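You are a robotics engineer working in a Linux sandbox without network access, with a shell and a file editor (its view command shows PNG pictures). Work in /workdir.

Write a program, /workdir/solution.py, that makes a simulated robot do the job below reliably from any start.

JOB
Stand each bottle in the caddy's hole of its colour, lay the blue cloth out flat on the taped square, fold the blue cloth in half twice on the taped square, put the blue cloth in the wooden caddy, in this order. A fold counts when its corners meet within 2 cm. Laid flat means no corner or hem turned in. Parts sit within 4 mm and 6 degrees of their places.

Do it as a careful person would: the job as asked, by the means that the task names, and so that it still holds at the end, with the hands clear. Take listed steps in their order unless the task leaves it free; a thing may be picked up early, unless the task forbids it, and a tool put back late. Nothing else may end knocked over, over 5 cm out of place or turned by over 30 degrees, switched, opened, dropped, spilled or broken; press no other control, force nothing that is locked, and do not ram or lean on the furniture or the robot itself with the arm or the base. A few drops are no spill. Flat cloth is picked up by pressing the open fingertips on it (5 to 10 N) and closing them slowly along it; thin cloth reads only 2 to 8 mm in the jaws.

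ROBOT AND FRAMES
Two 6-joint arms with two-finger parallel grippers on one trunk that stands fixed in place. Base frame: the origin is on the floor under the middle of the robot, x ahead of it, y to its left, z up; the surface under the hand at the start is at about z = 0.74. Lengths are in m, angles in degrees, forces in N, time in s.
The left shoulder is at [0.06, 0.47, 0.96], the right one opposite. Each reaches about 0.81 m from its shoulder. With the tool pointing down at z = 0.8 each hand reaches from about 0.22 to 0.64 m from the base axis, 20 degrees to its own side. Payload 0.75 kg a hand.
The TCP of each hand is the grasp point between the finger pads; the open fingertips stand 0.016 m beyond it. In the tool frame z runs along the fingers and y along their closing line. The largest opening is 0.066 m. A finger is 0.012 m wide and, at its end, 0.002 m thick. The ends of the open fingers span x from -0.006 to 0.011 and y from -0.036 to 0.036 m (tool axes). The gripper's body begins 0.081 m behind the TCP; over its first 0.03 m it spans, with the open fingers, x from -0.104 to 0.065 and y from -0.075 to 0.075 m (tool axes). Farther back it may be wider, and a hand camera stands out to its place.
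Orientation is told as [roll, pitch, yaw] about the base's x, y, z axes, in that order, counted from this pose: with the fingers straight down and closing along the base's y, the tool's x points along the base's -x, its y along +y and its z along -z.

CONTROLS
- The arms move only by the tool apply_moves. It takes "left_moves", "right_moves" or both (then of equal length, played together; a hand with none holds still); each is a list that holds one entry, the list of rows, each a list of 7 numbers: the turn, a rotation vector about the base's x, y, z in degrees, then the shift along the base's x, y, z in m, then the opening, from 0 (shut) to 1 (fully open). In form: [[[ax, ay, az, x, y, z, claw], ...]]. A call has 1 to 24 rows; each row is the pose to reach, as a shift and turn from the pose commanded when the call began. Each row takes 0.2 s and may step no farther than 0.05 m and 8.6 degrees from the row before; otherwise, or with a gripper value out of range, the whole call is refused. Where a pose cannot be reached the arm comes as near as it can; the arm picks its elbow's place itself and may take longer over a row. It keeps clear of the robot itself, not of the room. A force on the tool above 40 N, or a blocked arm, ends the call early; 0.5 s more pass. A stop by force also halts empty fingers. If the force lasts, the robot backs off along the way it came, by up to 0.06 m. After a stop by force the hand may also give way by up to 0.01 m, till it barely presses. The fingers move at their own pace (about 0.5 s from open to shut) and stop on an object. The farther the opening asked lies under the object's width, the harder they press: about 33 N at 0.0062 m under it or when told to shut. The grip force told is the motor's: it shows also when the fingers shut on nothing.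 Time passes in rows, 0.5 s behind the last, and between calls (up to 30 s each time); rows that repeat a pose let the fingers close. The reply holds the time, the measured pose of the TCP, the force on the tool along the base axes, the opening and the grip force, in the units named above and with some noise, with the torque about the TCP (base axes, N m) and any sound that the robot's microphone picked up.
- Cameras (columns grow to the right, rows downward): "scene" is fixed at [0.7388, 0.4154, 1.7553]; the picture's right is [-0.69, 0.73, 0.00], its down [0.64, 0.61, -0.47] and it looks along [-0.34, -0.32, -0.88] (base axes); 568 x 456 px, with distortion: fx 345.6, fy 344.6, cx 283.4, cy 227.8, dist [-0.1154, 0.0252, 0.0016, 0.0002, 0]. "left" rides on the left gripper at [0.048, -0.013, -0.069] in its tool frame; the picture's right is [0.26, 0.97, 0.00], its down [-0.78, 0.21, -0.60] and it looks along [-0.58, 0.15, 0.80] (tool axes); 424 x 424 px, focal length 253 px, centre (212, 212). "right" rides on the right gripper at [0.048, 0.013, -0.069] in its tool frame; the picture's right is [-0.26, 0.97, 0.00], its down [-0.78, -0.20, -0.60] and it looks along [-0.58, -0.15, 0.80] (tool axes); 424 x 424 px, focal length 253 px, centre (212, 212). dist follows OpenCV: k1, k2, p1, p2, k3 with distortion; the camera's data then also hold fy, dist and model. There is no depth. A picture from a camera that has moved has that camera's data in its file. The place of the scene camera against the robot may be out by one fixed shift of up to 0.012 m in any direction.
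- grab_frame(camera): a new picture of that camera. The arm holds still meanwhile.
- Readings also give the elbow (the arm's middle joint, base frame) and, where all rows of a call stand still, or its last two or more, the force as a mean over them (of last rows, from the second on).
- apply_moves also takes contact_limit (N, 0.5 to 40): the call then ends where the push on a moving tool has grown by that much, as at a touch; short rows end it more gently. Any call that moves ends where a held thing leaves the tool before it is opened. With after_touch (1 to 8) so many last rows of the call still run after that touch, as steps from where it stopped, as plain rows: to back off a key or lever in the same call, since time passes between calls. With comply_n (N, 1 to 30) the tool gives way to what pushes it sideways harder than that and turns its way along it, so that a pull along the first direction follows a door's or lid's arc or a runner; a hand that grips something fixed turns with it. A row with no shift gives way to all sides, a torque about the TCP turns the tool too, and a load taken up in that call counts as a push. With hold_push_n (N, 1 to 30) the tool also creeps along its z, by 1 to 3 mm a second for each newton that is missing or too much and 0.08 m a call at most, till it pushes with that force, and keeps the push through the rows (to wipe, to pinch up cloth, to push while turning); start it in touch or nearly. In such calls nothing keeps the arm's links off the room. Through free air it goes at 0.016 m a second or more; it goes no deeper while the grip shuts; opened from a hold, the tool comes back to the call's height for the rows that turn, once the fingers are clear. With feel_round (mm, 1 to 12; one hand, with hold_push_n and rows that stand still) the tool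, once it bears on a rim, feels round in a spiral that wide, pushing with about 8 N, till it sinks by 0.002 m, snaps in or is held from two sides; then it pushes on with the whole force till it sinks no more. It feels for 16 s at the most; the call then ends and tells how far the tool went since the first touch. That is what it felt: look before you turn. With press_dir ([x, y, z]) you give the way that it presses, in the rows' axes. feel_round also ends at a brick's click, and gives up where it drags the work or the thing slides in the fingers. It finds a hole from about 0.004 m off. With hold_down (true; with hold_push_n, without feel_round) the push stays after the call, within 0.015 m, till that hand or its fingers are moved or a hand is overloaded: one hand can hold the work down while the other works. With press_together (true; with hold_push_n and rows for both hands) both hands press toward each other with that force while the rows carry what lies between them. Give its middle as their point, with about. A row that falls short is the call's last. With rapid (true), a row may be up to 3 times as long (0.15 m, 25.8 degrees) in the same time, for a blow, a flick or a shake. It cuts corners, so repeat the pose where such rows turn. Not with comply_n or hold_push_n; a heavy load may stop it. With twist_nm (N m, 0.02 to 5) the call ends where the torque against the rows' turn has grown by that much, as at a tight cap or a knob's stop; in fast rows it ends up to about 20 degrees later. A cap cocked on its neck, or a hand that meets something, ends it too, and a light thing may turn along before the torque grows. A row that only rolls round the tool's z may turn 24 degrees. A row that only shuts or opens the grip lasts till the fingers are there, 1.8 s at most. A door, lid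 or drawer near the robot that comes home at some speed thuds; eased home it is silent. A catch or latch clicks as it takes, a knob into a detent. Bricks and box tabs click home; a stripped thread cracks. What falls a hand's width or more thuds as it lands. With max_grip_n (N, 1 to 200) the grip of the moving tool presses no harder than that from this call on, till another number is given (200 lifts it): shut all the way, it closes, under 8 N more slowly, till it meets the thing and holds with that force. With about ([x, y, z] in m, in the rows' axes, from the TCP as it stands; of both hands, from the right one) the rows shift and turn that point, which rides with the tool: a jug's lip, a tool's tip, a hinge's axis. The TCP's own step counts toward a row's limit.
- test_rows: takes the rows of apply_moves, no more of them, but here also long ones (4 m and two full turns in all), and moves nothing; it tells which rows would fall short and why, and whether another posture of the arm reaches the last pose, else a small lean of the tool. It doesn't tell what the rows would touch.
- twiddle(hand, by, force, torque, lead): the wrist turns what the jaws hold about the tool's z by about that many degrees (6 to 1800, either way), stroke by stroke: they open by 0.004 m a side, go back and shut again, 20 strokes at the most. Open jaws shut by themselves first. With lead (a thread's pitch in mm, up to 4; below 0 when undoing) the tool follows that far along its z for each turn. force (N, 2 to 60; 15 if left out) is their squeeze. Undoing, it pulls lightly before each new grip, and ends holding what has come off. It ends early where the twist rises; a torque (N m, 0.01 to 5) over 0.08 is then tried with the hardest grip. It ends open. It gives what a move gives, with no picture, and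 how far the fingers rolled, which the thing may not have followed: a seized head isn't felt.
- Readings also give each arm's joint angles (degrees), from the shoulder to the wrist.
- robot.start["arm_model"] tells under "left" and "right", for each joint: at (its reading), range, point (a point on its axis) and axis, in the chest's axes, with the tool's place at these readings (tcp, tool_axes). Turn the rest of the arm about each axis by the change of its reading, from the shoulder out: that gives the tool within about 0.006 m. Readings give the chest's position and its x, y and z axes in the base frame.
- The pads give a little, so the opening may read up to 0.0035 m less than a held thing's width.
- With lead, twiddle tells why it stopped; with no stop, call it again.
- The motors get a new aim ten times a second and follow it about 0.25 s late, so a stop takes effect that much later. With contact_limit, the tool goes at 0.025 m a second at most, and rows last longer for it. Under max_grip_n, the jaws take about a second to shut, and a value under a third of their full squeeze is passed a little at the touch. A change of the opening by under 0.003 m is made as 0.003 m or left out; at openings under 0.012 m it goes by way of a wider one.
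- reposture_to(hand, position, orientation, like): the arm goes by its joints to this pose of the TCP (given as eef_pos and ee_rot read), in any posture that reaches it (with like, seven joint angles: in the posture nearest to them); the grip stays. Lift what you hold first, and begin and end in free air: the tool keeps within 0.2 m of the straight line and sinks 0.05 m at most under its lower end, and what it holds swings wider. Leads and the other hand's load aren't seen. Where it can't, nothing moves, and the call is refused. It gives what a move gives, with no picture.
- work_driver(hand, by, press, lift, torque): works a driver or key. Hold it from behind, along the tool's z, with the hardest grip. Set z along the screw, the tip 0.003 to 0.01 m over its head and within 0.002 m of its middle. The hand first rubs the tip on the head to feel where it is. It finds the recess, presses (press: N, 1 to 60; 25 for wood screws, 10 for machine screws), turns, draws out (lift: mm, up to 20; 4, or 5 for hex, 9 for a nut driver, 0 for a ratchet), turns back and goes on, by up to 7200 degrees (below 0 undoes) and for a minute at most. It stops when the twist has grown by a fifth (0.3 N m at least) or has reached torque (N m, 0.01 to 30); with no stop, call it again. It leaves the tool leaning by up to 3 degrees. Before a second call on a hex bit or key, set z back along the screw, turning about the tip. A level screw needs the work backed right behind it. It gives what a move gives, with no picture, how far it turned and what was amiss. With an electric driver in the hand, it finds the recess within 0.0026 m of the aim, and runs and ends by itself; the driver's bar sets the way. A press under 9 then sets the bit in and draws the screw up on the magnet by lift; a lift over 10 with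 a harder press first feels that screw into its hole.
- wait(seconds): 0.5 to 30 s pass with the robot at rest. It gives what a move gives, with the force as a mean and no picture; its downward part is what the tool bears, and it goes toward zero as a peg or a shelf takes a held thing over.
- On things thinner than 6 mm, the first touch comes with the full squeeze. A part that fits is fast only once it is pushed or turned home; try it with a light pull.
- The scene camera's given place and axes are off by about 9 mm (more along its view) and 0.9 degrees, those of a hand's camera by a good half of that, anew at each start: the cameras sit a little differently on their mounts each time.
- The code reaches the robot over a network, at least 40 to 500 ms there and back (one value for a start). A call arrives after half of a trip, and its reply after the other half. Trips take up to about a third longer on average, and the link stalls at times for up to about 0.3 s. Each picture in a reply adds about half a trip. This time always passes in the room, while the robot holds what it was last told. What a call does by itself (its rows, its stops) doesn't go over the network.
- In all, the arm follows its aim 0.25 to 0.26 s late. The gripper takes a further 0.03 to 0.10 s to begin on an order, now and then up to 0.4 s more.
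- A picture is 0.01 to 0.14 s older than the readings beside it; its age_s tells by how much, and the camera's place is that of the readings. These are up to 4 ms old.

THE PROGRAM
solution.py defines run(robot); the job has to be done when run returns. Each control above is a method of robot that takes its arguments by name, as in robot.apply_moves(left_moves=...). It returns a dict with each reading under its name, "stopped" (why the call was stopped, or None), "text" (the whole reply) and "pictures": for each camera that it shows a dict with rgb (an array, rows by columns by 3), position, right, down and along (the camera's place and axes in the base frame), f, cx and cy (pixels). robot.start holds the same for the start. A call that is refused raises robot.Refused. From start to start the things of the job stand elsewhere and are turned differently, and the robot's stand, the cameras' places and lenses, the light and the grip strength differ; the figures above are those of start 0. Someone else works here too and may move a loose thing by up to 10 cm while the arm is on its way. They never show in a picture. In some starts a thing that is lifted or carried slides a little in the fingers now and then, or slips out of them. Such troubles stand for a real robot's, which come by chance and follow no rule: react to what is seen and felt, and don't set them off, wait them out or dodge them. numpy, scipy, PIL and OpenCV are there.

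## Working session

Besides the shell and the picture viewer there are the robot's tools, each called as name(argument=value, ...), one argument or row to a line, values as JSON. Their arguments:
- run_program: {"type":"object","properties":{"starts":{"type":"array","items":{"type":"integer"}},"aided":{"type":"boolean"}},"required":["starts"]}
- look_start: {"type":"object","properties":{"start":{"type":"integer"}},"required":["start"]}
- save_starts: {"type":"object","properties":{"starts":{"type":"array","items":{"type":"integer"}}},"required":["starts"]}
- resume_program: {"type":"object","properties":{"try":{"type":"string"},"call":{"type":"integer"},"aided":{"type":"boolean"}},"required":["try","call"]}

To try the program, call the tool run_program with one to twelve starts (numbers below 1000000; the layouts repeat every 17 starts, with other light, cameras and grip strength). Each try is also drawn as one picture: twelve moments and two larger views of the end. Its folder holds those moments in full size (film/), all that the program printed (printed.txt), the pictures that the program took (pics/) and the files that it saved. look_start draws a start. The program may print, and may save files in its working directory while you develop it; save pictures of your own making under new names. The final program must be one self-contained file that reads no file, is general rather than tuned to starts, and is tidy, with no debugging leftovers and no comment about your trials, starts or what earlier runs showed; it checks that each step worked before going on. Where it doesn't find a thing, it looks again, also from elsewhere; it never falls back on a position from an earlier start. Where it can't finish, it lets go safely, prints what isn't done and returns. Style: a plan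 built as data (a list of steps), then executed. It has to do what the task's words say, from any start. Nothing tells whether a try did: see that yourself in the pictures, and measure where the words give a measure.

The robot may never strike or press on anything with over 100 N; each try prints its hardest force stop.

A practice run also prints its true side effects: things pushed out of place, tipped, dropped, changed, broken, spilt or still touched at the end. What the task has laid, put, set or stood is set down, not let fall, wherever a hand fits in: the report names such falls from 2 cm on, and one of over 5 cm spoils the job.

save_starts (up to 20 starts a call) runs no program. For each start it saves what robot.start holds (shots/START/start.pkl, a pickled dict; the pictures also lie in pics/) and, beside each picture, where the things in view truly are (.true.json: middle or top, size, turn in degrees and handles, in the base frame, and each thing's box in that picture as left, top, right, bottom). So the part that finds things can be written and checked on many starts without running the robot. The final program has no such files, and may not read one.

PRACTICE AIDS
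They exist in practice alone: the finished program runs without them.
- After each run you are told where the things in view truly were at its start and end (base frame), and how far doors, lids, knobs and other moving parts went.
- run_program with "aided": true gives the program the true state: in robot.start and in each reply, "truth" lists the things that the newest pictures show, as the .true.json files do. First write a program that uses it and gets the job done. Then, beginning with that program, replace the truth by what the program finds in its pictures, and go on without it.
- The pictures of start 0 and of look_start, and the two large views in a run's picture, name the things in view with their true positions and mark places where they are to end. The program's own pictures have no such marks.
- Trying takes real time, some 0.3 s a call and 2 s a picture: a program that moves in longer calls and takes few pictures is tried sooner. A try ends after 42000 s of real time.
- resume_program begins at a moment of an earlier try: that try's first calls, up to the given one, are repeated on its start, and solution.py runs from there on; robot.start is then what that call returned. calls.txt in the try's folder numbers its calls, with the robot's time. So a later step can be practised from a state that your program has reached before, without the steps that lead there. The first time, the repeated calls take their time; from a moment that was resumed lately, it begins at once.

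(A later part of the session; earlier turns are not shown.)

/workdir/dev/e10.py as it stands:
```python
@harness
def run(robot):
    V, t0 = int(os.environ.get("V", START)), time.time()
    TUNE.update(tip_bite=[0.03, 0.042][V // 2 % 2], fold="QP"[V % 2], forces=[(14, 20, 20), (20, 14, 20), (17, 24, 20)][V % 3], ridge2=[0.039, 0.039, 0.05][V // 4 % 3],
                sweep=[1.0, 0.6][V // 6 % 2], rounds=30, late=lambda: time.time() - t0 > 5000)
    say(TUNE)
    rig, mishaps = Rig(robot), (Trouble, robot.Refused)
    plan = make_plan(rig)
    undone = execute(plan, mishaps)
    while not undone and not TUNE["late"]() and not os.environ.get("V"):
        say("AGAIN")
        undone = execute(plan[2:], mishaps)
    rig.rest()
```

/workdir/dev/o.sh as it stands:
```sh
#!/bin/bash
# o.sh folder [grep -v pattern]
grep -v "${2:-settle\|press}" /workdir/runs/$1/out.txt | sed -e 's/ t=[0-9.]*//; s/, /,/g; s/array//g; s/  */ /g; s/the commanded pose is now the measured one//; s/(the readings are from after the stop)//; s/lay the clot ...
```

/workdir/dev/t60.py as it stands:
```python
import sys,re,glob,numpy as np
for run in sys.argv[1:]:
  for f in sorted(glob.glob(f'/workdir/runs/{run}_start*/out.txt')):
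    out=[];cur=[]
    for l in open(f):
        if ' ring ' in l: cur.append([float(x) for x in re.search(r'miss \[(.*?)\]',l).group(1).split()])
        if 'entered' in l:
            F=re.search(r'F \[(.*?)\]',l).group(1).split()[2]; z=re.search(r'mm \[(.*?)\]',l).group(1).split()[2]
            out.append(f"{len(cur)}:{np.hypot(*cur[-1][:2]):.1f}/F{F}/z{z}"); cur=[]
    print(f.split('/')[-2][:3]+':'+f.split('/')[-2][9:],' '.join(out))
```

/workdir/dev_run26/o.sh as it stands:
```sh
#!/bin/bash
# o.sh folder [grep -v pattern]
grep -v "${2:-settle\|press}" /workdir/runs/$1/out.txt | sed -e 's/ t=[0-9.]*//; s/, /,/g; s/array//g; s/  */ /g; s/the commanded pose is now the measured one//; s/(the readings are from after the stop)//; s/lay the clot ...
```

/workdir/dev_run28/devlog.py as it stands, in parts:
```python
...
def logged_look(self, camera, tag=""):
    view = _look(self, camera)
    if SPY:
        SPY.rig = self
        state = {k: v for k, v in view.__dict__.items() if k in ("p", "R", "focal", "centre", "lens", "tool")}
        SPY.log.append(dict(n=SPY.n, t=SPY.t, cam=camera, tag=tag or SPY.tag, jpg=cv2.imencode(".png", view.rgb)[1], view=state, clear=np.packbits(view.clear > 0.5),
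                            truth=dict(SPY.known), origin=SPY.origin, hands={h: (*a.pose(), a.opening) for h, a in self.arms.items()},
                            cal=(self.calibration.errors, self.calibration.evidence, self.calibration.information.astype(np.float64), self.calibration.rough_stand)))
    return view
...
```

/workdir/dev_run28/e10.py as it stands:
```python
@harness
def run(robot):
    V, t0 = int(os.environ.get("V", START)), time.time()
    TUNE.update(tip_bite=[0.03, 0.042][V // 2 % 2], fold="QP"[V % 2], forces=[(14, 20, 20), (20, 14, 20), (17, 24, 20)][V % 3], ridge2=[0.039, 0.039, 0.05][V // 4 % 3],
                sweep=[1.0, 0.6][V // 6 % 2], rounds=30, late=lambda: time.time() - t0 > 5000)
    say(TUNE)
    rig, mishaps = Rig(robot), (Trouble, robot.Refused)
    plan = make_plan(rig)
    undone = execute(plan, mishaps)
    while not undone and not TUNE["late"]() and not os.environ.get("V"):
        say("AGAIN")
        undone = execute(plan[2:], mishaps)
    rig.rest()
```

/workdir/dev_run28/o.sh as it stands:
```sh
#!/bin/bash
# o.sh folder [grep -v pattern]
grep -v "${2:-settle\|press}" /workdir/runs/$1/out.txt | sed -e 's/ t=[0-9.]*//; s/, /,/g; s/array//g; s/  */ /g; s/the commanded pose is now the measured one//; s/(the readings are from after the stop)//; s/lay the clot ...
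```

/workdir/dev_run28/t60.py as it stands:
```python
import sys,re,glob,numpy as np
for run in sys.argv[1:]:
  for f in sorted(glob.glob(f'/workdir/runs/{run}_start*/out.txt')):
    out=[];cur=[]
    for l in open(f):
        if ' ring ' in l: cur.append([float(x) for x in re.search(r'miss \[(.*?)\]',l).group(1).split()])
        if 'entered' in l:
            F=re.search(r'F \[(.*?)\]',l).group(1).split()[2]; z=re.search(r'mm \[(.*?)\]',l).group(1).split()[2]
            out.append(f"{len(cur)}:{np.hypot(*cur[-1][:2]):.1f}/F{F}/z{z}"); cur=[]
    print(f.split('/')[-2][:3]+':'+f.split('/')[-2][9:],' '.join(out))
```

```bash
cd /workdir/dev; for s in 3 4 8; do echo "== $s"; ./o.sh 032_start$s | grep "fallen\|FALLEN\|righting\|MISHAP\|SETUP\|close" | sed 's/np.float64//g' | cut -c1-170 | sed -n 1,14p; done; python3 t60.py 032
```

```text
== 3
[19] close black -56 [-0.4 -0.2] 0.66 true ([-0.0,1.8],0.0,0)
[38] fallen black [((0.23),0.53,[-0.12,-0.261,0.043],[-0.06,0.14,0.99]),((0.2),0.43,[-0.137,-0.104,0.014],[-0.22,0.9,-0.38]),((0.18),0.67,[-0.076,-0.449,0.066],[-0.33,-0.
[40] close white 62 [0.9 1.1] 0.46 true ([1.3,2.3],0.0,0)
[74] fallen black [((0.25),0.55,[-0.108,-0.254,0.018],[0.97,-0.09,-0.22]),((0.25),0.51,[-0.108,-0.261,0.016],[0.98,0.05,-0.21]),((0.24),0.56,[-0.12,-0.264,0.045],[-0.03,0
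[76] close violet 75 [ 0.3 -0.6] 0.71 true ([0.4,1.3],0.0,0)
[123] fallen black [((0.27),0.72,[-0.068,-0.341,0.067],[0.09,0.67,0.74]),((0.18),0.68,[-0.076,-0.449,0.067],[-0.35,-0.35,0.87]),((0.13),0.4,[-0.107,-0.129,0.022],[-0.82,-
[125] close teal 34 [0.4 1.1] 0.66 true ([0.9,1.5],0.0,0)
[156] fallen black [((0.18),0.7,[-0.073,-0.448,0.07],[-0.17,-0.45,0.87]),((0.17),0.68,[-0.076,-0.448,0.066],[-0.35,-0.33,0.87]),((0.15),0.72,[-0.072,-0.354,0.066],[-0.18,
[156] MISHAP stand each bottle in its hole the caddy or a bottle is not to be seen
[170] fallen black [((0.21),0.43,[-0.137,-0.103,0.01],[-0.19,0.9,-0.4]),((0.2),0.37,[-0.12,-0.143,0.022],[-0.79,-0.57,0.22]),((0.19),0.38,[-0.134,-0.096,0.012],[-0.33,0.9
[170] MISHAP stand each bottle in its hole the caddy or a bottle is not to be seen
[184] fallen black [((0.22),0.45,[-0.137,-0.105,0.013],[-0.2,0.88,-0.42]),((0.18),0.67,[-0.076,-0.449,0.067],[-0.34,-0.34,0.88]),((0.17),0.67,[-0.073,-0.448,0.07],[-0.16,
[184] MISHAP stand each bottle in its hole the caddy or a bottle is not to be seen
[198] fallen black [((0.23),0.44,[-0.136,-0.102,0.008],[-0.23,0.93,-0.3]),((0.21),0.5,[-0.122,-0.119,0.005],[0.18,0.9,-0.4]),((0.2),0.41,[-0.135,-0.095,0.009],[-0.25,0.96
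== 4
[19] close white 51 [-28. -33.8] 0.42 true ([-26.0,-32.7],0.0,0)
[19] SETUP the white bottle may have been moved
[27] close white 51 [1.9 1.4] 0.42 true ([3.5,2.1],0.0,0)
[45] fallen white [((0.22),0.58,[0.184,-0.1,0.02],[0.27,0.96,0.01]),((0.22),0.52,[0.178,-0.162,0.022],[0.56,-0.83,-0.05]),((0.19),0.55,[0.18,-0.114,0.024],[0.11,-0.99,0.1
[47] close violet 86 [-1. -2.6] 0.55 true ([0.1,-1.5],0.0,0)
[82] fallen white [((0.27),0.54,[0.174,-0.169,0.027],[0.57,-0.82,-0.03]),((0.21),0.57,[0.183,-0.103,0.021],[0.28,0.96,-0.02]),((0.21),0.56,[0.18,-0.142,0.023],[0.1,0.99,0
[84] close teal 17 [-1.8 0.1] 0.58 true ([0.5,1.9],0.0,0)
[125] fallen white [((0.43),0.51,[0.171,-0.11,0.018],[0.37,-0.93,-0.0]),((0.22),0.56,[0.182,-0.107,0.021],[0.13,-0.99,0.05]),((0.19),0.57,[0.182,-0.116,0.021],[0.13,-0.99
[127] close black 68 [1.8 1.7] 0.59 true ([2.7,1.9],0.0,0)
[163] fallen white [((0.43),0.51,[0.171,-0.107,0.018],[0.33,-0.94,0.03]),((0.28),0.54,[0.178,-0.101,0.023],[0.04,-0.99,0.11]),((0.24),0.55,[0.177,-0.115,0.025],[0.05,-0.9
[163] MISHAP stand each bottle in its hole the caddy or a bottle is not to be seen
[177] fallen white [((0.42),0.51,[0.17,-0.107,0.019],[0.32,-0.95,0.05]),((0.29),0.5,[0.172,-0.169,0.026],[0.11,0.99,0.08]),((0.28),0.55,[0.174,-0.169,0.027],[0.54,-0.84,-
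[177] MISHAP stand each bottle in its hole the caddy or a bottle is not to be seen
[191] fallen white [((0.4),0.54,[0.178,-0.11,0.02],[0.03,-1.0,0.08]),((0.21),0.56,[0.182,-0.118,0.021],[0.22,-0.98,-0.02]),((0.2),0.57,[0.178,-0.143,0.026],[0.09,0.99,0.1
== 8
[19] close white 81 [0.2 0.8] 0.5 true ([0.6,2.6],0.0,0)
[37] fallen white [((0.62),0.68,[0.006,-0.541,0.018],[1.0,-0.01,0.03]),((0.62),0.68,[0.006,-0.541,0.018],[1.0,-0.0,0.03]),((0.22),0.58,[0.183,-0.11,0.02],[0.27,0.96,-0.01
[41] FALLEN white 0.67 [-0.047 -0.539 0.014] [ 1. -0.02 0.02] ([1.3,4.8],-0.037,90)
[41] righting 56 -0.0006 -1.0
[61] fallen white [((0.42),0.51,[0.182,-0.079,0.013],[-0.08,-0.99,0.15]),((0.42),0.52,[0.172,-0.138,0.018],[0.52,-0.85,-0.1]),((0.21),0.56,[0.177,-0.145,0.027],[0.11,0.99
[63] close violet 88 [-1.6 -3.1] 0.56 true ([0.0,-1.6],0.0,0)
[94] fallen white [((0.45),0.54,[0.175,-0.12,0.014],[0.51,-0.85,-0.11]),((0.33),0.55,[0.181,-0.119,0.019],[0.12,-0.99,0.01]),((0.24),0.54,[0.177,-0.167,0.025],[0.51,-0.86
[96] close teal 52 [0.3 0.9] 0.7 true ([0.9,2.1],0.0,0)
[139] fallen white [((0.3),0.55,[0.175,-0.142,0.026],[0.07,0.99,0.14]),((0.19),0.58,[0.184,-0.114,0.021],[0.21,0.98,0.03]),((0.19),0.57,[0.181,-0.124,0.024],[0.12,0.98,0.
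[141] close black 26 [0.7 2.4] 0.6 true ([1.4,3.3],0.0,0)
[171] fallen white [((0.4),0.52,[0.174,-0.14,0.017],[0.5,-0.86,-0.09]),((0.25),0.53,[0.176,-0.165,0.026],[0.52,-0.85,0.01]),((0.24),0.54,[0.182,-0.126,0.02],[0.11,-0.99,0
[171] MISHAP stand each bottle in its hole the caddy or a bottle is not to be seen
[185] fallen white [((0.26),0.54,[0.177,-0.131,0.025],[0.04,-0.99,0.13]),((0.21),0.58,[0.184,-0.109,0.02],[0.26,0.97,-0.0]),((0.2),0.57,[0.177,-0.141,0.027],[0.07,0.98,0.
[185] MISHAP stand each bottle in its hole the caddy or a bottle is not to be seen
032:0 9:1.4/F3.8/z1. 2:0.9/F2.1/z0.3 11:1.7/F2.4/z0.5 3:0.9/F2.6/z0.2
032:1 9:1.6/F1.7/z-0.6 12:2.1/F2.7/z0.1 8:1.3/F2.6/z1.2 4:1.1/F2.9/z-1.1
032:10 12:2.1/F2.3/z1.1 2:0.5/F2.9/z-0.2 6:1.4/F16./z5.3 9:1.9/F3.7/z0.6
032:11 33:0.6/F12.4/z4.1 12:1.4/F3.8/z1.2 10:1.2/F3.1/z0.2 8:1.7/F3.2/z-0.2
032:2 
032:3 6:1.1/F2.1/z1.1 7:1.7/F2.7/z1.3 3:0.8/F2.6/z-0.3 3:0.9/F2.4/z1.3
032:4 6:0.8/F3.2/z0.3 9:1.3/F2.9/z1.5 6:1.2/F3.4/z-0.1
032:5 10:2.1/F3.3/z0.6 9:0.7/F1.6/z0.5 1:0.7/F2.6/z0. 11:1.7/F3.1/z1.9
032:6 
032:7 8:0.7/F2.9/z-0.6 1:0.2/F1.8/z0.4 5:0.9/F13.5/z4.4 4:1.4/F2.4/z-0.1 7:1.4/F2.6/z-0.3
032:8 5:0.4/F3.2/z-0.2 11:2.3/F3.1/z-0.6 4:0.4/F3.5/z0.7
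032:9 2:0.8/F2.5/z0.3 5:1.4/F2.4/z-0.4 1:0.3/F3.3/z-0.8 2:0.8/F13.4/z3.8 1:1.1/F2.5/z-0.3
```

```bash
cd /workdir/dev && ls && wc -l m*.py e10.py devlog.py && cat m1_core.py
```

```text
build.py
cam.py
devlog.py
dl.py
e1.py
e10.py
e11.py
e12.py
e14.py
e2.py
e5.py
e6.py
e7.py
e8.py
e9.py
ed.py
kin.py
lib0.py
m1_core.py
m2_see_bottles.py
m3_see_cloth.py
m4_bottles.py
m5_cloth.py
m6_plan.py
mock.py
o.sh
old
q.sh
r1.py
r10.py
r1a.py
r2.py
r3.py
r4.py
r5.py
r6.py
r7.py
rq.py
sheet.py
t1.py
t10.py
t11.py
t12.py
t13.py
t14.py
t15.py
t16.py
t17.py
t18.py
t19.py
t2.py
t20.py
t21.py
t22.py
t23.py
t24.py
t25.py
t26.py
t27.py
t28.py
t29.py
t3.py
t30.py
t31.py
t32.py
t33.py
t34.py
t35.py
t36.py
t4.py
t40.py
t41.py
t42.py
t43.py
t44.py
t45.py
t5.py
t50.py
t51.py
t52.py
t53.py
t54.py
t55.py
t56.py
t57.py
t58.py
t59.py
t6.py
t60.py
t61.py
t62.py
t7.py
t8.py
t9.py
x0.py
   724 m1_core.py
   324 m2_see_bottles.py
   123 m3_see_cloth.py
   271 m4_bottles.py
   528 m5_cloth.py
    63 m6_plan.py
    77 mock.py
    13 e10.py
   123 devlog.py
  2246 total
from contextlib import suppress
from functools import cached_property
from itertools import permutations, product
from typing import Callable, NamedTuple

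import cv2
import numpy as np
from scipy.ndimage import gaussian_filter1d, minimum_filter1d, uniform_filter1d
from scipy.optimize import brentq, least_squares, linear_sum_assignment
from scipy.spatial.distance import cdist
from scipy.spatial.transform import Rotation

cv2.setNumThreads(1)

HANDS = ("left", "right")
SIDE = {"left": 1, "right": -1}
OTHER = {"left": "right", "right": "left"}
TABLE, TABLE_EDGE = 0.74, -0.21
UP = np.array([0.0, 0.0, 1.0])

# The gripper. Poses in this program are those of the point midway between the fingertips.
JAW = 0.066
TIP = np.array([0.004, 0.0, 0.016])
TIP_CORNERS = np.array([[x, y, 0.0158] for y in (-0.033, 0.033) for x in (0.009, -0.0014)])
POINTING_DOWN = np.diag([-1.0, 1.0, -1.0])

# The joints: dead band by friction and sag (degrees), stiffness (N m a degree).
JOINTS = [0, 1, 3, 4, 5, 6]
FRICTION = np.array([0.15, 0.85, 0.45, 0.13, 0.25, 0.2])
SAG = np.array([0.0, -1.1, 0.0, 0.0, -0.3, 0.0])
STIFFNESS = np.array([4.0, 4.0, 6.0, 3.0, 4.0, 2.0])
FRICTION_FORCE = 3.0
# A turn that takes up the slack of the joints that a plain lift does not move.
SLACK = np.array([0.35, 0.0, 0.0, 0.3, 0.0, 0.8])
# How far the wrist may go from the shoulder, and how far the elbow stays bent (degrees).
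SPAN, LEAST_BEND = 0.586, 30.0

# The taped square: half the distance between the tapes' middles along x and y, and the tape's width.
SQUARE_HALF = np.array([0.16, 0.18])
TAPE = 0.02


class Trouble(Exception):
    """An attempt at a step has gone wrong."""


class Stopped(Trouble):
    """The robot has ended a move early."""


# ---------------------------------------------------------------- geometry

def unit(v):
    v = np.asarray(v, float)
    return v / (np.linalg.norm(v, axis=-1, keepdims=True) + 1e-12)


def dist(a, b):
    return float(np.linalg.norm(np.asarray(a, float) - b))


def at(xy, height=0.0):
    """The point that high above a place on the table."""
    xy = np.asarray(xy, float)[..., :2]
    return np.concatenate([xy, np.full(xy.shape[:-1] + (1,), TABLE + height)], -1)


def heading(v):
    return float(np.degrees(np.arctan2(v[1], v[0])))


def along(degrees):
    return np.array([np.cos(np.radians(degrees)), np.sin(np.radians(degrees))])


def wrap(degrees, period=360.0):
    return (degrees + period / 2) % period - period / 2


def exp_rot(vector):
    return Rotation.from_rotvec(vector).as_matrix()


def log_rot(matrix):
    return Rotation.from_matrix(matrix).as_rotvec()


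def turn_between(a, b):
    return float(np.degrees(np.linalg.norm(log_rot(a @ b.T))))


def tool(yaw=0.0, lean=0.0, roll=0.0):
    """Fingers down and closing across the heading yaw, their tips swung forward by lean."""
    return Rotation.from_euler("xyz", [roll, -lean, yaw], degrees=True).as_matrix() @ POINTING_DOWN


def swing_from(a, b):
    """The shortest turn (a rotation vector) that takes the direction a to b."""
    axis = np.cross(a, b)
    return unit(axis) * np.arctan2(np.linalg.norm(axis), a @ b)


def swing_and_yaw(R):
    """A hand's axes as a tilt (a rotation vector) of the upright hand with some heading."""
    swing = swing_from(-UP, R[:, 2])
    return swing, heading(exp_rot(-swing) @ R[:, 1]) - 90


def hand_shape(p, R, opening=JAW):
    """Points on the fingers, the camera, the body and the wrist of a hand."""
    fingers = [(x * (0.0085 + 0.15 * h), y * (opening / 2 + thick), h) for h in np.arange(0, 0.09, 0.02)
               for x in (-1, 1) for y in (-1, 1) for thick in (0, 0.003 + 0.5 * h)]
    camera = product((0.03, 0.05, 0.07), (-0.03, 0, 0.03), (0.068,))
    body = product(np.linspace(-0.108, 0.061, 7), np.linspace(-0.075, 0.075, 7), (0.097, 0.127))
    wrist = product((-0.05, 0, 0.05), (-0.05, 0, 0.05), (0.16, 0.19, 0.22, 0.25))
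    return p + (np.array([*fingers, *camera, *body, *wrist]) * [1, 1, -1]) @ R.T


# ---------------------------------------------------------------- cameras

class View:
    """A picture with its camera's place p and axes R."""

    def __init__(self, picture):
        self.rgb = np.ascontiguousarray(picture["rgb"][..., :3])
        self.p = np.array(picture["position"], float)
        axes = np.array([picture["right"], picture["down"], picture["along"]], float)
        self.R = Rotation.from_matrix(axes.T).as_matrix()
        self.focal = np.array([picture["f"], picture.get("fy", picture["f"])], float)
        self.centre = np.array([picture["cx"], picture["cy"]], float) - 0.5
        self.lens = None if picture.get("dist") is None else np.array(picture["dist"], float)
        self.log = np.log(cv2.GaussianBlur(self.rgb.astype(np.float32), (0, 0), 0.7) + 4)
        self.clear = np.ones(self.rgb.shape[:2], np.float32)

    @cached_property
    def grey(self):
        """The colour of the bare table, as a logarithm."""
        pixels = np.stack(np.meshgrid(*[np.arange(2, size, 5.0) for size in self.rgb.shape[1::-1]]), -1).reshape(-1, 2)
        places, shades = self.hit(pixels), read_pixels(self.log, pixels)
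        bare = ((read_pixels(self.clear, pixels) > 0.99) & (np.ptp(shades, axis=1) < 0.4)
                & (places[:, 0] > -SQUARE_HALF[0] - 0.03) & (np.linalg.norm(places - self.p * [1, 1, 0] - TABLE * UP, axis=1) < 0.4))
        return np.median(shades[bare], 0) if bare.sum() > 50 else np.full(3, np.median(shades))

    def project(self, points):
        local = (np.asarray(points, float) - self.p) @ self.R
        xy = local[..., :2] / np.maximum(local[..., 2:], 1e-3)
        if self.lens is not None:
            k1, k2, p1, p2, k3 = self.lens
            x, y = xy[..., 0], xy[..., 1]
            r2 = np.minimum(x * x + y * y, 2.0)
            k = 1 + r2 * (k1 + r2 * (k2 + r2 * k3))
            xy = np.stack([x * k + 2 * p1 * x * y + p2 * (r2 + 2 * x * x),
                           y * k + p1 * (r2 + 2 * y * y) + 2 * p2 * x * y], -1)
        return xy * self.focal + self.centre

    def rays(self, pixels):
        xy = (np.asarray(pixels, float) - self.centre) / self.focal
        if self.lens is not None:
            xy = cv2.undistortPoints(xy.reshape(-1, 1, 2), np.eye(3), self.lens).reshape(xy.shape)
        return np.concatenate([xy, np.ones_like(xy[..., :1])], -1) @ self.R.T

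    def hit(self, pixels, height=0.0):
        """Where the pixels' rays meet the level that high above the table."""
        rays = self.rays(pixels)
        return self.p + rays * ((TABLE + height - self.p[2]) / np.minimum(rays[..., 2:], -1e-3))

    def sample(self, image, points):
        """The image's values at points in space; zero outside it."""
        return read_pixels(image, self.project(points))


def read_pixels(image, pixels):
    flat = np.clip(pixels, -9, 9999).astype(np.float32).reshape(-1, 2)
    grid = np.resize(flat, (-(-len(flat) // 1024), 1024, 2))
    values = cv2.remap(image, grid, None, cv2.INTER_LINEAR).reshape((-1,) + image.shape[2:])
    return values[:len(flat)].reshape(pixels.shape[:-1] + image.shape[2:])


def edge_offsets(profiles, offsets):
    """Where each profile rises most steeply, and how steeply."""
    slope = np.maximum(gaussian_filter1d(profiles, 1.5, axis=-1, order=1, mode="nearest"), 0)
    peak = slope.max(-1, keepdims=True)
    near = np.abs(np.arange(slope.shape[-1]) - slope.argmax(-1)[..., None]) <= 6
    weight = np.maximum(slope - 0.5 * peak, 0) * near + 1e-9
    return (weight * offsets).sum(-1) / weight.sum(-1), peak[..., 0]


def fit_line(points):
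    """The line (nx, ny, c) with nx x + ny y + c = 0 through most of the points."""
    points = np.asarray(points, np.float32)
    dx, dy, x, y = cv2.fitLine(points, cv2.DIST_L1, 0, 1e-5, 1e-4).ravel().astype(float)
    return np.array([-dy, dx, dy * x - dx * y])


def crossing(a, b):
    point = np.cross(a, b)
    return point[:2] / (point[2] if abs(point[2]) > 1e-9 else 1e-9)


def find_fingertips(view, side, expected):
    """The four corners of the open fingertips in a hand camera's picture, or None."""
    grey = view.log.mean(2)
    corners = []
    for finger, edge_headings in enumerate(((174, 118), (29, 78))):
        first, second = expected[2 * finger:2 * finger + 2]
        before, after = (along(h) * [side, 1] * 40 for h in edge_headings)
        outline = np.array([first + before, first, second, second + after])
        ways = unit(np.diff(outline, axis=0))
        outward = ways[:, ::-1] * [1, -1] * side * (1 - 2 * finger)
        shares = np.linspace(0.2, 0.8, 12)[:, None]
        spots = outline[:-1, None] + np.diff(outline, axis=0)[:, None] * shares
        shifts = np.stack(np.meshgrid(*[np.arange(-40, 41, 1.5)] * 2), -1).reshape(-1, 1, 1, 2)
        contrast = (read_pixels(grey, spots + shifts + 3 * outward[:, None])
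                    - read_pixels(grey, spots + shifts - 3 * outward[:, None]))
        score = np.clip(contrast, -0.6, 0.6).mean((1, 2))
        if score.max() < 0.25:
            return None
        spots = spots + shifts[score.argmax()]
        offsets = np.arange(-5, 5.1, 0.4)
        across = read_pixels(np.exp(grey), spots[:, :, None] + offsets[:, None] * outward[:, None, None])
        edges = spots + edge_offsets(across, offsets)[0][..., None] * outward[:, None]
        lines = [fit_line(edge) for edge in edges]
        corners += [crossing(lines[0], lines[1]), crossing(lines[1], lines[2])]
    return np.array(corners)


def tape_likeness(view):
    """Per pixel: how yellow, how bright, whether seen."""
    warm = (view.log[..., 0] + view.log[..., 1]) / 2
    return np.dstack([warm - view.log[..., 2], warm, view.clear])


def band_score(middle, one_side, other_side):
    """Above 0.4 where a band is brighter and yellower than the like ground on both its sides."""
    rise = np.minimum(middle - one_side, middle - other_side)
    unlike = np.abs(one_side - other_side)
    score = np.minimum(rise[..., 0] / 0.15, rise[..., 1] / 0.2) - unlike[..., 1] - 2 * unlike[..., 0]
    return np.where(np.minimum(one_side[..., 2], other_side[..., 2]) > 0.99, score, -1.0)


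def square_sides(step):
    """For each side of the square: the axis across it, its sign, and points along its middle."""
    for axis in (0, 1):
        for sign in (-1, 1):
            run = np.arange(0.025 - SQUARE_HALF[1 - axis], SQUARE_HALF[1 - axis] - 0.024, step)
            points = np.zeros((len(run), 2))
            points[:, axis], points[:, 1 - axis] = sign * SQUARE_HALF[axis], run
            yield axis, sign, points


def search_square(view):
    """The centre and heading of the taped square wherever it shows best in a view, or None."""
    cell = 0.004
    xs, ys = np.arange(0.0, 1.0, cell), np.arange(-0.6, 0.6, cell)
    plan = cv2.blur(view.sample(tape_likeness(view), at(np.stack(np.meshgrid(xs, ys, indexing="ij"), -1))), (2, 2))
    bands = [band_score(plan, np.roll(plan, 5, a), np.roll(plan, -5, a)) > 0.4 for a in (0, 1)]
    bands = [cv2.GaussianBlur(b.astype(np.float32), (0, 0), 2) for b in bands]
    best = (0.35, None)
    for yaw in np.arange(-24, 25, 2.0):
        votes = 0
        for axis, _, points in square_sides(0.02):
            shifts = np.round(points @ [along(yaw), along(yaw + 90)] / cell).astype(int)
            votes = votes + np.sqrt(np.mean([np.roll(bands[axis], -s, (0, 1)) for s in shifts], 0)) / 4
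        i, j = np.unravel_index(votes.argmax(), votes.shape)
        if votes[i, j] > best[0]:
            best = (votes[i, j], (np.array([xs[i], ys[j]]), yaw))
    return best[1]


def tape_edges(view, features, reach):
    """Rows (u, v, axis, coordinate): pixels on the tape's edges and where they belong."""
    offsets = np.arange(-reach - TAPE, reach + TAPE, 0.001)
    width, flank = 20, 16
    rows = []
    for axis, sign, points in square_sides(0.008):
        across = np.eye(2)[axis]
        strips = view.sample(features, at(points[:, None] + offsets[:, None] * across))
        ground = uniform_filter1d(strips, 6, axis=1)
        score = band_score(uniform_filter1d(strips, 12, axis=1), np.roll(ground, flank, 1), np.roll(ground, -flank, 1))
        score[:, :width] = score[:, -width:] = -1
        for i in np.flatnonzero(score.max(1) > 0.4):
            for edge in (-1, 1):
                span = score[i].argmax() + edge * np.arange(flank, 2, -1)
                offset = edge_offsets(strips[i, span, :2].sum(1), offsets[span])[0]
                pixel = view.project(at(points[i] + offset * across))
                rows.append([*pixel, axis, sign * SQUARE_HALF[axis] + edge * TAPE / 2])
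    return np.array(rows).reshape(-1, 4)


def register(view, shift_doubt, turn_doubt):
    """Corrects the view's camera pose by the tape; gives the fit's information matrix, or None."""
    p, R = view.p, view.R
    features = tape_likeness(view)
    doubt = np.repeat([shift_doubt, turn_doubt], 3)
    change = np.zeros(6)
    stages = ((0.05, 0.008), (0.025, 0.003), (0.008, 0.001))

    def misfit(x, rows, scale):
        view.p, view.R = p + x[:3], exp_rot(x[3:]) @ R
        errors = view.hit(rows[:, :2])[np.arange(len(rows)), rows[:, 2].astype(int)] - rows[:, 3]
        return np.r_[errors, x / doubt * scale]

    for reach, scale in stages[0 if turn_doubt > 0.03 else 1:]:
        rows = tape_edges(view, features, reach)
        if len(rows) < 30:
            view.p, view.R = p, R
            return None
        fit = least_squares(misfit, change, loss="cauchy", f_scale=scale, args=(rows, scale))
        change = fit.x
        good = np.abs(misfit(change, rows, scale)[:-6]) < 0.002
    if good.mean() < 0.8:
        view.p, view.R = p, R
        return None
    slopes = fit.jac[:-6][good] / 0.0015
    return slopes.T @ slopes


# ---------------------------------------------------------------- arms

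class Calibration:
    """What the pictures tell of the robot's stand and of each arm's errors.

    Positions in this program are told from the middle of the taped square, x away from the robot.
    """

    # Joint offsets (6), a shift of the whole arm (3), shift (3) and turn (3) of the camera on its mount.
    ARM_DOUBT = np.r_[np.radians([1.2, 0.6, 0.8, 3.0, 2.5, 2.5]), 0.005, 0.005, 0.003, [0.004] * 3, [0.006] * 3]
< truncated lines 434-536 >
... origin, axes = self.calibration.stand()
        goal = (p - R @ TIP - origin) @ axes - self.errors[6:9], axes.T @ R
        best = self.inverse(*goal, usual if q is None else q + offsets)
        if q is not None and best[1] > 0.003:
            best = min(best, self.inverse(*goal, usual), key=lambda found: found[1])
        return best[0] - offsets, best[1]

    def overreach(self, p, R):
        return dist(p + R @ self.wrist, self.shoulder) - SPAN

    def eased(self, p, R):
        """The axes R, tilted outward just as far as the arm's length needs."""
        across = np.r_[along(self.facing(p) - 90), 0]

        def excess(angle):
            return self.overreach(p, exp_rot(across * angle) @ R)

        if excess(0.0) <= 0:
            return R
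        return exp_rot(across * (brentq(excess, 0.0, 1.0, xtol=1e-4) if excess(1.0) < 0 else 1.0)) @ R

    def facing(self, p):
        return heading(np.asarray(p)[:2] - self.shoulder[:2])

    def yaw_of(self, p, R):
        """The hand's heading, counted so that it never passes the wrist's end."""
        return self.facing(p) + wrap(swing_and_yaw(R)[1] - self.facing(p))

    def reaches(self, p, R):
        """Whether the pose is reached clear of the joints' ends and of the stretched postures."""
        if self.overreach(p, R) > -0.004:
            return False
        q, miss = self.solve(p, R)
        margin = np.array([5, 4, 4, 5, 4, 10])
        return miss < 0.001 and q[4] > 12 and (q > self.limits[0] + margin).all() and (q < self.limits[1] - margin).all()

    def read(self, reply):
        turn = Rotation.from_euler("xyz", reply[self.name + "_ee_rot"], degrees=True).as_matrix()
        rounded = np.array(reply[self.name + "_joint angles"])[JOINTS]
        q, miss = self.inverse(np.array(reply[self.name + "_eef_pos"]), turn @ POINTING_DOWN, rounded)
        self.q = q if np.abs(q - rounded).max() < 1.0 else rounded
        self.opening, self.grip = reply[self.name + "_opening"], reply[self.name + "_grip_force"]
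        self.force = np.array(reply[self.name + "_force"])

    def resume(self):
        """Takes the present posture as the one that was asked for."""
        self.wanted, self.drag, self.push = self.q.copy(), np.zeros(6), np.zeros(3)
        self.told = self.forward(self.q + SAG)[:2]
        self.aim = self.pose()

    def order(self, p, R, push):
        """The TCP pose to command for a fingertip pose, allowing for sag, friction and a push."""
        q = self.solve(p, self.eased(p, R), self.wanted)[0]
        self.drag = np.clip(self.drag + (q - self.wanted) / 0.08, -1, 1)
        self.wanted, self.aim, self.push = q, (p, R), push
        give = self.forward(q)[2][:3].T @ push / STIFFNESS
        return self.forward(np.clip(q + SAG + FRICTION * self.drag + give, *(self.limits + [[0.5], [-0.5]])))[:2]

    def learn_offset(self):
        """In free air, what the arm is off by shows where its command truly lies."""
        found = self.wanted + 0.9 * (self.q - self.wanted)
        (p, R), (p_wanted, R_wanted) = self.forward(found)[:2], self.forward(self.wanted)[:2]
        self.told, self.wanted = (self.told[0] + p - p_wanted, R @ R_wanted.T @ self.told[1]), found

    def camera(self, q):
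        p, R = self.true_tcp(q)
        return p + R @ (self.mount[0] + self.errors[9:12]), R @ exp_rot(self.errors[12:]) @ self.mount[1]

    def posture_of(self, view):
        R = view.R @ self.mount[1].T
        return self.inverse(view.p - R @ self.mount[0], R, self.q)[0]

    def tips_in_picture(self, view, points=TIP_CORNERS):
        local = (points * [1, self.side, 1] - self.mount[0] - self.errors[9:12]) @ exp_rot(self.errors[12:]) @ self.mount[1]
        return local[:, :2] / local[:, 2:] * view.focal + view.centre


def between(a, b, shares, turn=None):
    """Waypoints (p, R, claw, push) on the straight way from a to b; the hand turns the short way or by turn."""
    (swing, yaw), (last_swing, last_yaw) = swing_and_yaw(a[1]), swing_and_yaw(b[1])
    turn = wrap(last_yaw - yaw) if turn is None else turn
    return [(a[0] + (b[0] - a[0]) * s, exp_rot(swing + (last_swing - swing) * s) @ tool(yaw + turn * s),
             a[2] + (b[2] - a[2]) * s, a[3] + (b[3] - a[3]) * s) for s in shares]


def to(p=None, R=None, claw=None, press=0.0):
    """A goal for one hand; what is left out stays as it is. press: its push on the table, in N."""
    return None if p is None else np.asarray(p, float), R, claw, -press * UP


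def leg(step=0.042, rows=1, **goals):
    """A straight stretch for the named hands, in at least that many rows of at most that step."""
    return goals, step, rows


def resting(hand):
    return to([-0.12, SIDE[hand] * 0.42, TABLE + 0.32], tool(-SIDE[hand] * 45), 1.0)


class Rig:
    """The robot with both its arms and its cameras."""

    def __init__(self, robot):
        self.robot = robot
        self.calibration = Calibration()
        self.arms = {hand: Arm(hand, robot.start, self.calibration) for hand in HANDS}
        self.square_found, self.moves, self.time = False, 0, 0.0

    def route(self, legs):
        hands = [hand for hand in HANDS if any(hand in goals for goals, _, _ in legs)]
        now = {h: (*self.arms[h].aim, self.arms[h].claw, self.arms[h].push) for h in hands}
        paths = {h: [] for h in hands}
        for goals, step, rows in legs:
            ends = {h: tuple(old if new is None else new for old, new in zip(now[h], goals.get(h, now[h])))
                    for h in hands}
            turns = {h: self.arms[h].yaw_of(*ends[h][:2]) - self.arms[h].yaw_of(*now[h][:2]) for h in hands}
            for h in hands:
                angle = max(abs(turns[h]), turn_between(ends[h][1], now[h][1]))
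                rows = max(rows, dist(ends[h][0], now[h][0]) / step, angle / 7.4)
            rows = int(np.ceil(rows))
            for h in hands:
                paths[h] += between(now[h], ends[h], np.arange(1, rows + 1) / rows, turns[h])
            now = ends
        return paths

    def commands(self, paths):
        """Rows {hand: (p, R, claw, 0)} of commanded poses, none farther apart than a row may step."""
        rows = [{h: (*self.arms[h].told, self.arms[h].claw, 0) for h in paths}]
        for waypoints in zip(*paths.values()):
            last = rows[-1]
            row = {h: (*self.arms[h].order(p, R, push), claw, 0) for h, (p, R, claw, push) in zip(paths, waypoints)}
            parts = max(max(dist(row[h][0], last[h][0]) / 0.0495, turn_between(row[h][1], last[h][1]) / 8.55) for h in row)
            parts = max(1, int(np.ceil(parts)))
            pieces = {h: between(last[h], row[h], np.arange(1, parts + 1) / parts) for h in row}
            rows += [{h: pieces[h][k] for h in row} for k in range(parts)]
        return rows[1:]

    def move(self, *legs, free=True, **options):
        """Plays the legs. free: the hands end in free air."""
        self.follow(self.route(legs), free, **options)

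    def follow(self, paths, free, **options):
        rows = self.commands(paths)
        self.moves += 1
        for first in range(0, len(rows), 24):
            part = rows[first:first + 24]
            moves = {}
            for hand in paths:
                p0, R0 = self.arms[hand].told
                moves[hand + "_moves"] = [[[*np.degrees(log_rot(R @ R0.T)).tolist(), *(p - p0).tolist(),
                                            float(np.clip(claw, 0, 1))] for p, R, claw, _ in (row[hand] for row in part)]]
            reply = self.robot.apply_moves(**moves, **options)
            self.time = reply["t"]
            for arm in self.arms.values():
                arm.read(reply)
            for hand in paths:
                p, R, self.arms[hand].claw, _ = part[-1][hand]
                self.arms[hand].told = (p, R)
            if reply["stopped"]:
                for hand in paths:
                    self.arms[hand].resume()
                raise Stopped(reply["stopped"])
        for hand in paths:
            if free and not self.arms[hand].push.any():
                self.arms[hand].learn_offset()

    def come_anew(self, **goals):
        """Comes down on the goals from a little above, so that the joints' friction acts as it did before."""
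        aside = {}
        for hand, (p, R, _, _) in goals.items():
            arm = self.arms[hand]
            aside[hand] = to(*arm.pose(arm.solve(p + 0.009 * UP, arm.eased(p, R), arm.wanted)[0] + SLACK))
        self.move(leg(rows=2, **aside), leg(rows=2, **goals))

    def settle(self, hands, tolerance=0.002, upright=0.003):
        """Works off what the hands still miss their aim by."""
        for _ in range(3):
            misses = {h: self.arms[h].pose()[0] - self.arms[h].aim[0] for h in hands}
            say("      settle", {h: np.round(m * 1000, 1).tolist() for h, m in misses.items()})  #dev
            off = [h for h, miss in misses.items() if np.hypot(*miss[:2]) > tolerance or abs(miss[2]) > upright]
            if not off:
                return
            self.come_anew(**{h: to(*self.arms[h].aim) for h in off})

    def press(self, forces):
        """Presses the fingertips down from just over the table; gives for each hand the push to ask for."""
        asked = dict(forces)
        for _ in range(4):
            self.move(leg(rows=2, **{h: to(press=asked[h]) for h in forces}), leg(**{h: to(press=asked[h]) for h in forces}))
            lacking = {h: force + FRICTION_FORCE - self.arms[h].force[2] for h, force in forces.items()}
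            say("press", asked, {h: (self.arms[h].force.tolist(), round(self.arms[h].pose()[0][2] - TABLE, 4)) for h in forces})  #dev
            if all(-5 < lack < 2 for lack in lacking.values()):
                break
            asked = {h: float(np.clip(asked[h] + 0.8 * lacking[h], 1, force + 11)) for h, force in forces.items()}
        return asked

    def rest(self):
        """Lifts both hands and takes them aside."""
        if self.square_found:
            self.move(leg(**{h: to(at(arm.aim[0], max(0.2, arm.aim[0][2] - TABLE))) for h, arm in self.arms.items()}),
                      leg(**{hand: resting(hand) for hand in HANDS}))

    def is_resting(self):
        return all(dist(arm.pose()[0], resting(hand)[0]) < 0.05 for hand, arm in self.arms.items())

    def look(self, camera):
        """A new picture, its camera's pose corrected as well as is known."""
        view = View(self.robot.grab_frame(camera=camera)["pictures"][camera])
        if camera == "scene":
            origin, axes = self.calibration.stand()
            view.p, view.R = origin + axes @ view.p, axes @ view.R
            if self.square_found:
                register(view, 0.03, 0.04)
            return view
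        arm = self.arms[camera]
        q = arm.posture_of(view)
        if not arm.mount_known and arm.opening > JAW - 0.001:
            self.calibrate_mount(arm, view)
        view.clear = self.clear_of_fingers(arm, view)
        view.p, view.R = arm.camera(q)
        if self.square_found:
            arm.calibrations += self.calibrate_arm(arm, view, q)
        view.tool = arm.pose(q)
        return view

    def find_square(self, camera):
        """Looks for the taped square, from whose middle all positions are told from then on."""
        found = search_square(self.look(camera))
        if found:
            centre, yaw = found
            self.calibration.rough_stand = np.array([-centre @ along(yaw), -centre @ along(yaw + 90), -np.radians(yaw)])
            self.square_found = True
            for arm in self.arms.values():
                arm.aim = arm.pose(arm.wanted)
        return self.square_found

    def get_bearings(self):
        """Finds the taped square and calibrates both arms on it."""
        for hand in HANDS:
            self.look(hand)
        if not self.square_found and not any(self.find_square(camera) for camera in ("scene", *HANDS)):
            self.move(leg(**{hand: to([0.3, SIDE[hand] * 0.25, TABLE + 0.35], tool(-SIDE[hand] * 70), 1.0) for hand in HANDS}))
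            raise Trouble("the taped square is not to be seen")
        for place, height, yaw, lean in (((-0.08, 0.21), 0.35, -90, 10), ((0.0, 0.2), 0.24, -90, 0), ((-0.12, 0.16), 0.25, -20, 0)):
            self.move(leg(**{h: to(at(np.array(place) * [1, SIDE[h]], height), tool(SIDE[h] * yaw, lean), 1.0) for h in HANDS}),
                      leg(left=to(), right=to()))
            for hand in HANDS:
                self.look(hand)
        say("calibrated", [(a.calibrations, a.mount_known) for a in self.arms.values()], self.calibration.stand()[0])  #dev
        self.move(leg(left=resting("left")))

    def has_bearings(self):
        return all(arm.calibrations > 0 for arm in self.arms.values())

    def calibrate_mount(self, arm, view):
        """The open fingertips in the picture tell how the camera sits on the hand."""
        tips = find_fingertips(view, arm.side, arm.tips_in_picture(view))
        if tips is None:
            return
        fit, before = self.calibration, self.calibration.state()
        fit.take(lambda: (arm.tips_in_picture(view) - tips).ravel(), np.eye(8))
        arm.mount_known = np.abs(arm.tips_in_picture(view) - tips).max() < 2.5
        if not arm.mount_known:
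            fit.errors, fit.evidence, fit.information = before

    def calibrate_arm(self, arm, view, q):
        """The tape in the picture tells where the hand truly is; gives whether it showed well enough."""
        doubt = np.diag(np.linalg.inv(self.calibration.information))[arm.share]
        information = register(view, *((0.02, 0.08) if doubt[3:5].sum() > np.radians(1.5) ** 2 else (0.004, 0.012)))
        if information is None:
            return False
        scatter = np.diag(np.repeat([0.0007, 0.002], 3) ** 2)

        def misfit():
            p, R = arm.camera(q)
            return np.r_[p - view.p, log_rot(R @ view.R.T)]

        self.calibration.take(misfit, information @ np.linalg.inv(np.eye(6) + scatter @ information))
        trust = np.linalg.inv(scatter)
        change = np.linalg.solve(information + trust, trust @ misfit())
        view.p, view.R = view.p + change[:3], exp_rot(change[3:]) @ view.R
        return True

    @staticmethod
    def clear_of_fingers(arm, view):
        """One where the hand's own fingers do not hide the view."""
        clear = np.ones(view.rgb.shape[:2], np.float32)
        for sign in (-1, 1):
            inner = arm.opening / 2 - 0.001
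            section = [(0.011, 0.003, 0.017), (-0.003, 0.003, 0.017), (0.021, 0.022, -0.024), (-0.016, 0.02, -0.06)]
            points = np.array([[x, sign * (inner + y), z] for x, thick, z in section for y in (0, thick)]
                              + [[0.024, sign * (inner + 0.05), -0.03], [-0.016, sign * (inner + 0.05), -0.06]])
            hull = cv2.convexHull(np.round(arm.tips_in_picture(view, points)).astype(np.int32))
            cv2.fillConvexPoly(clear, hull, 0)
        return clear
```

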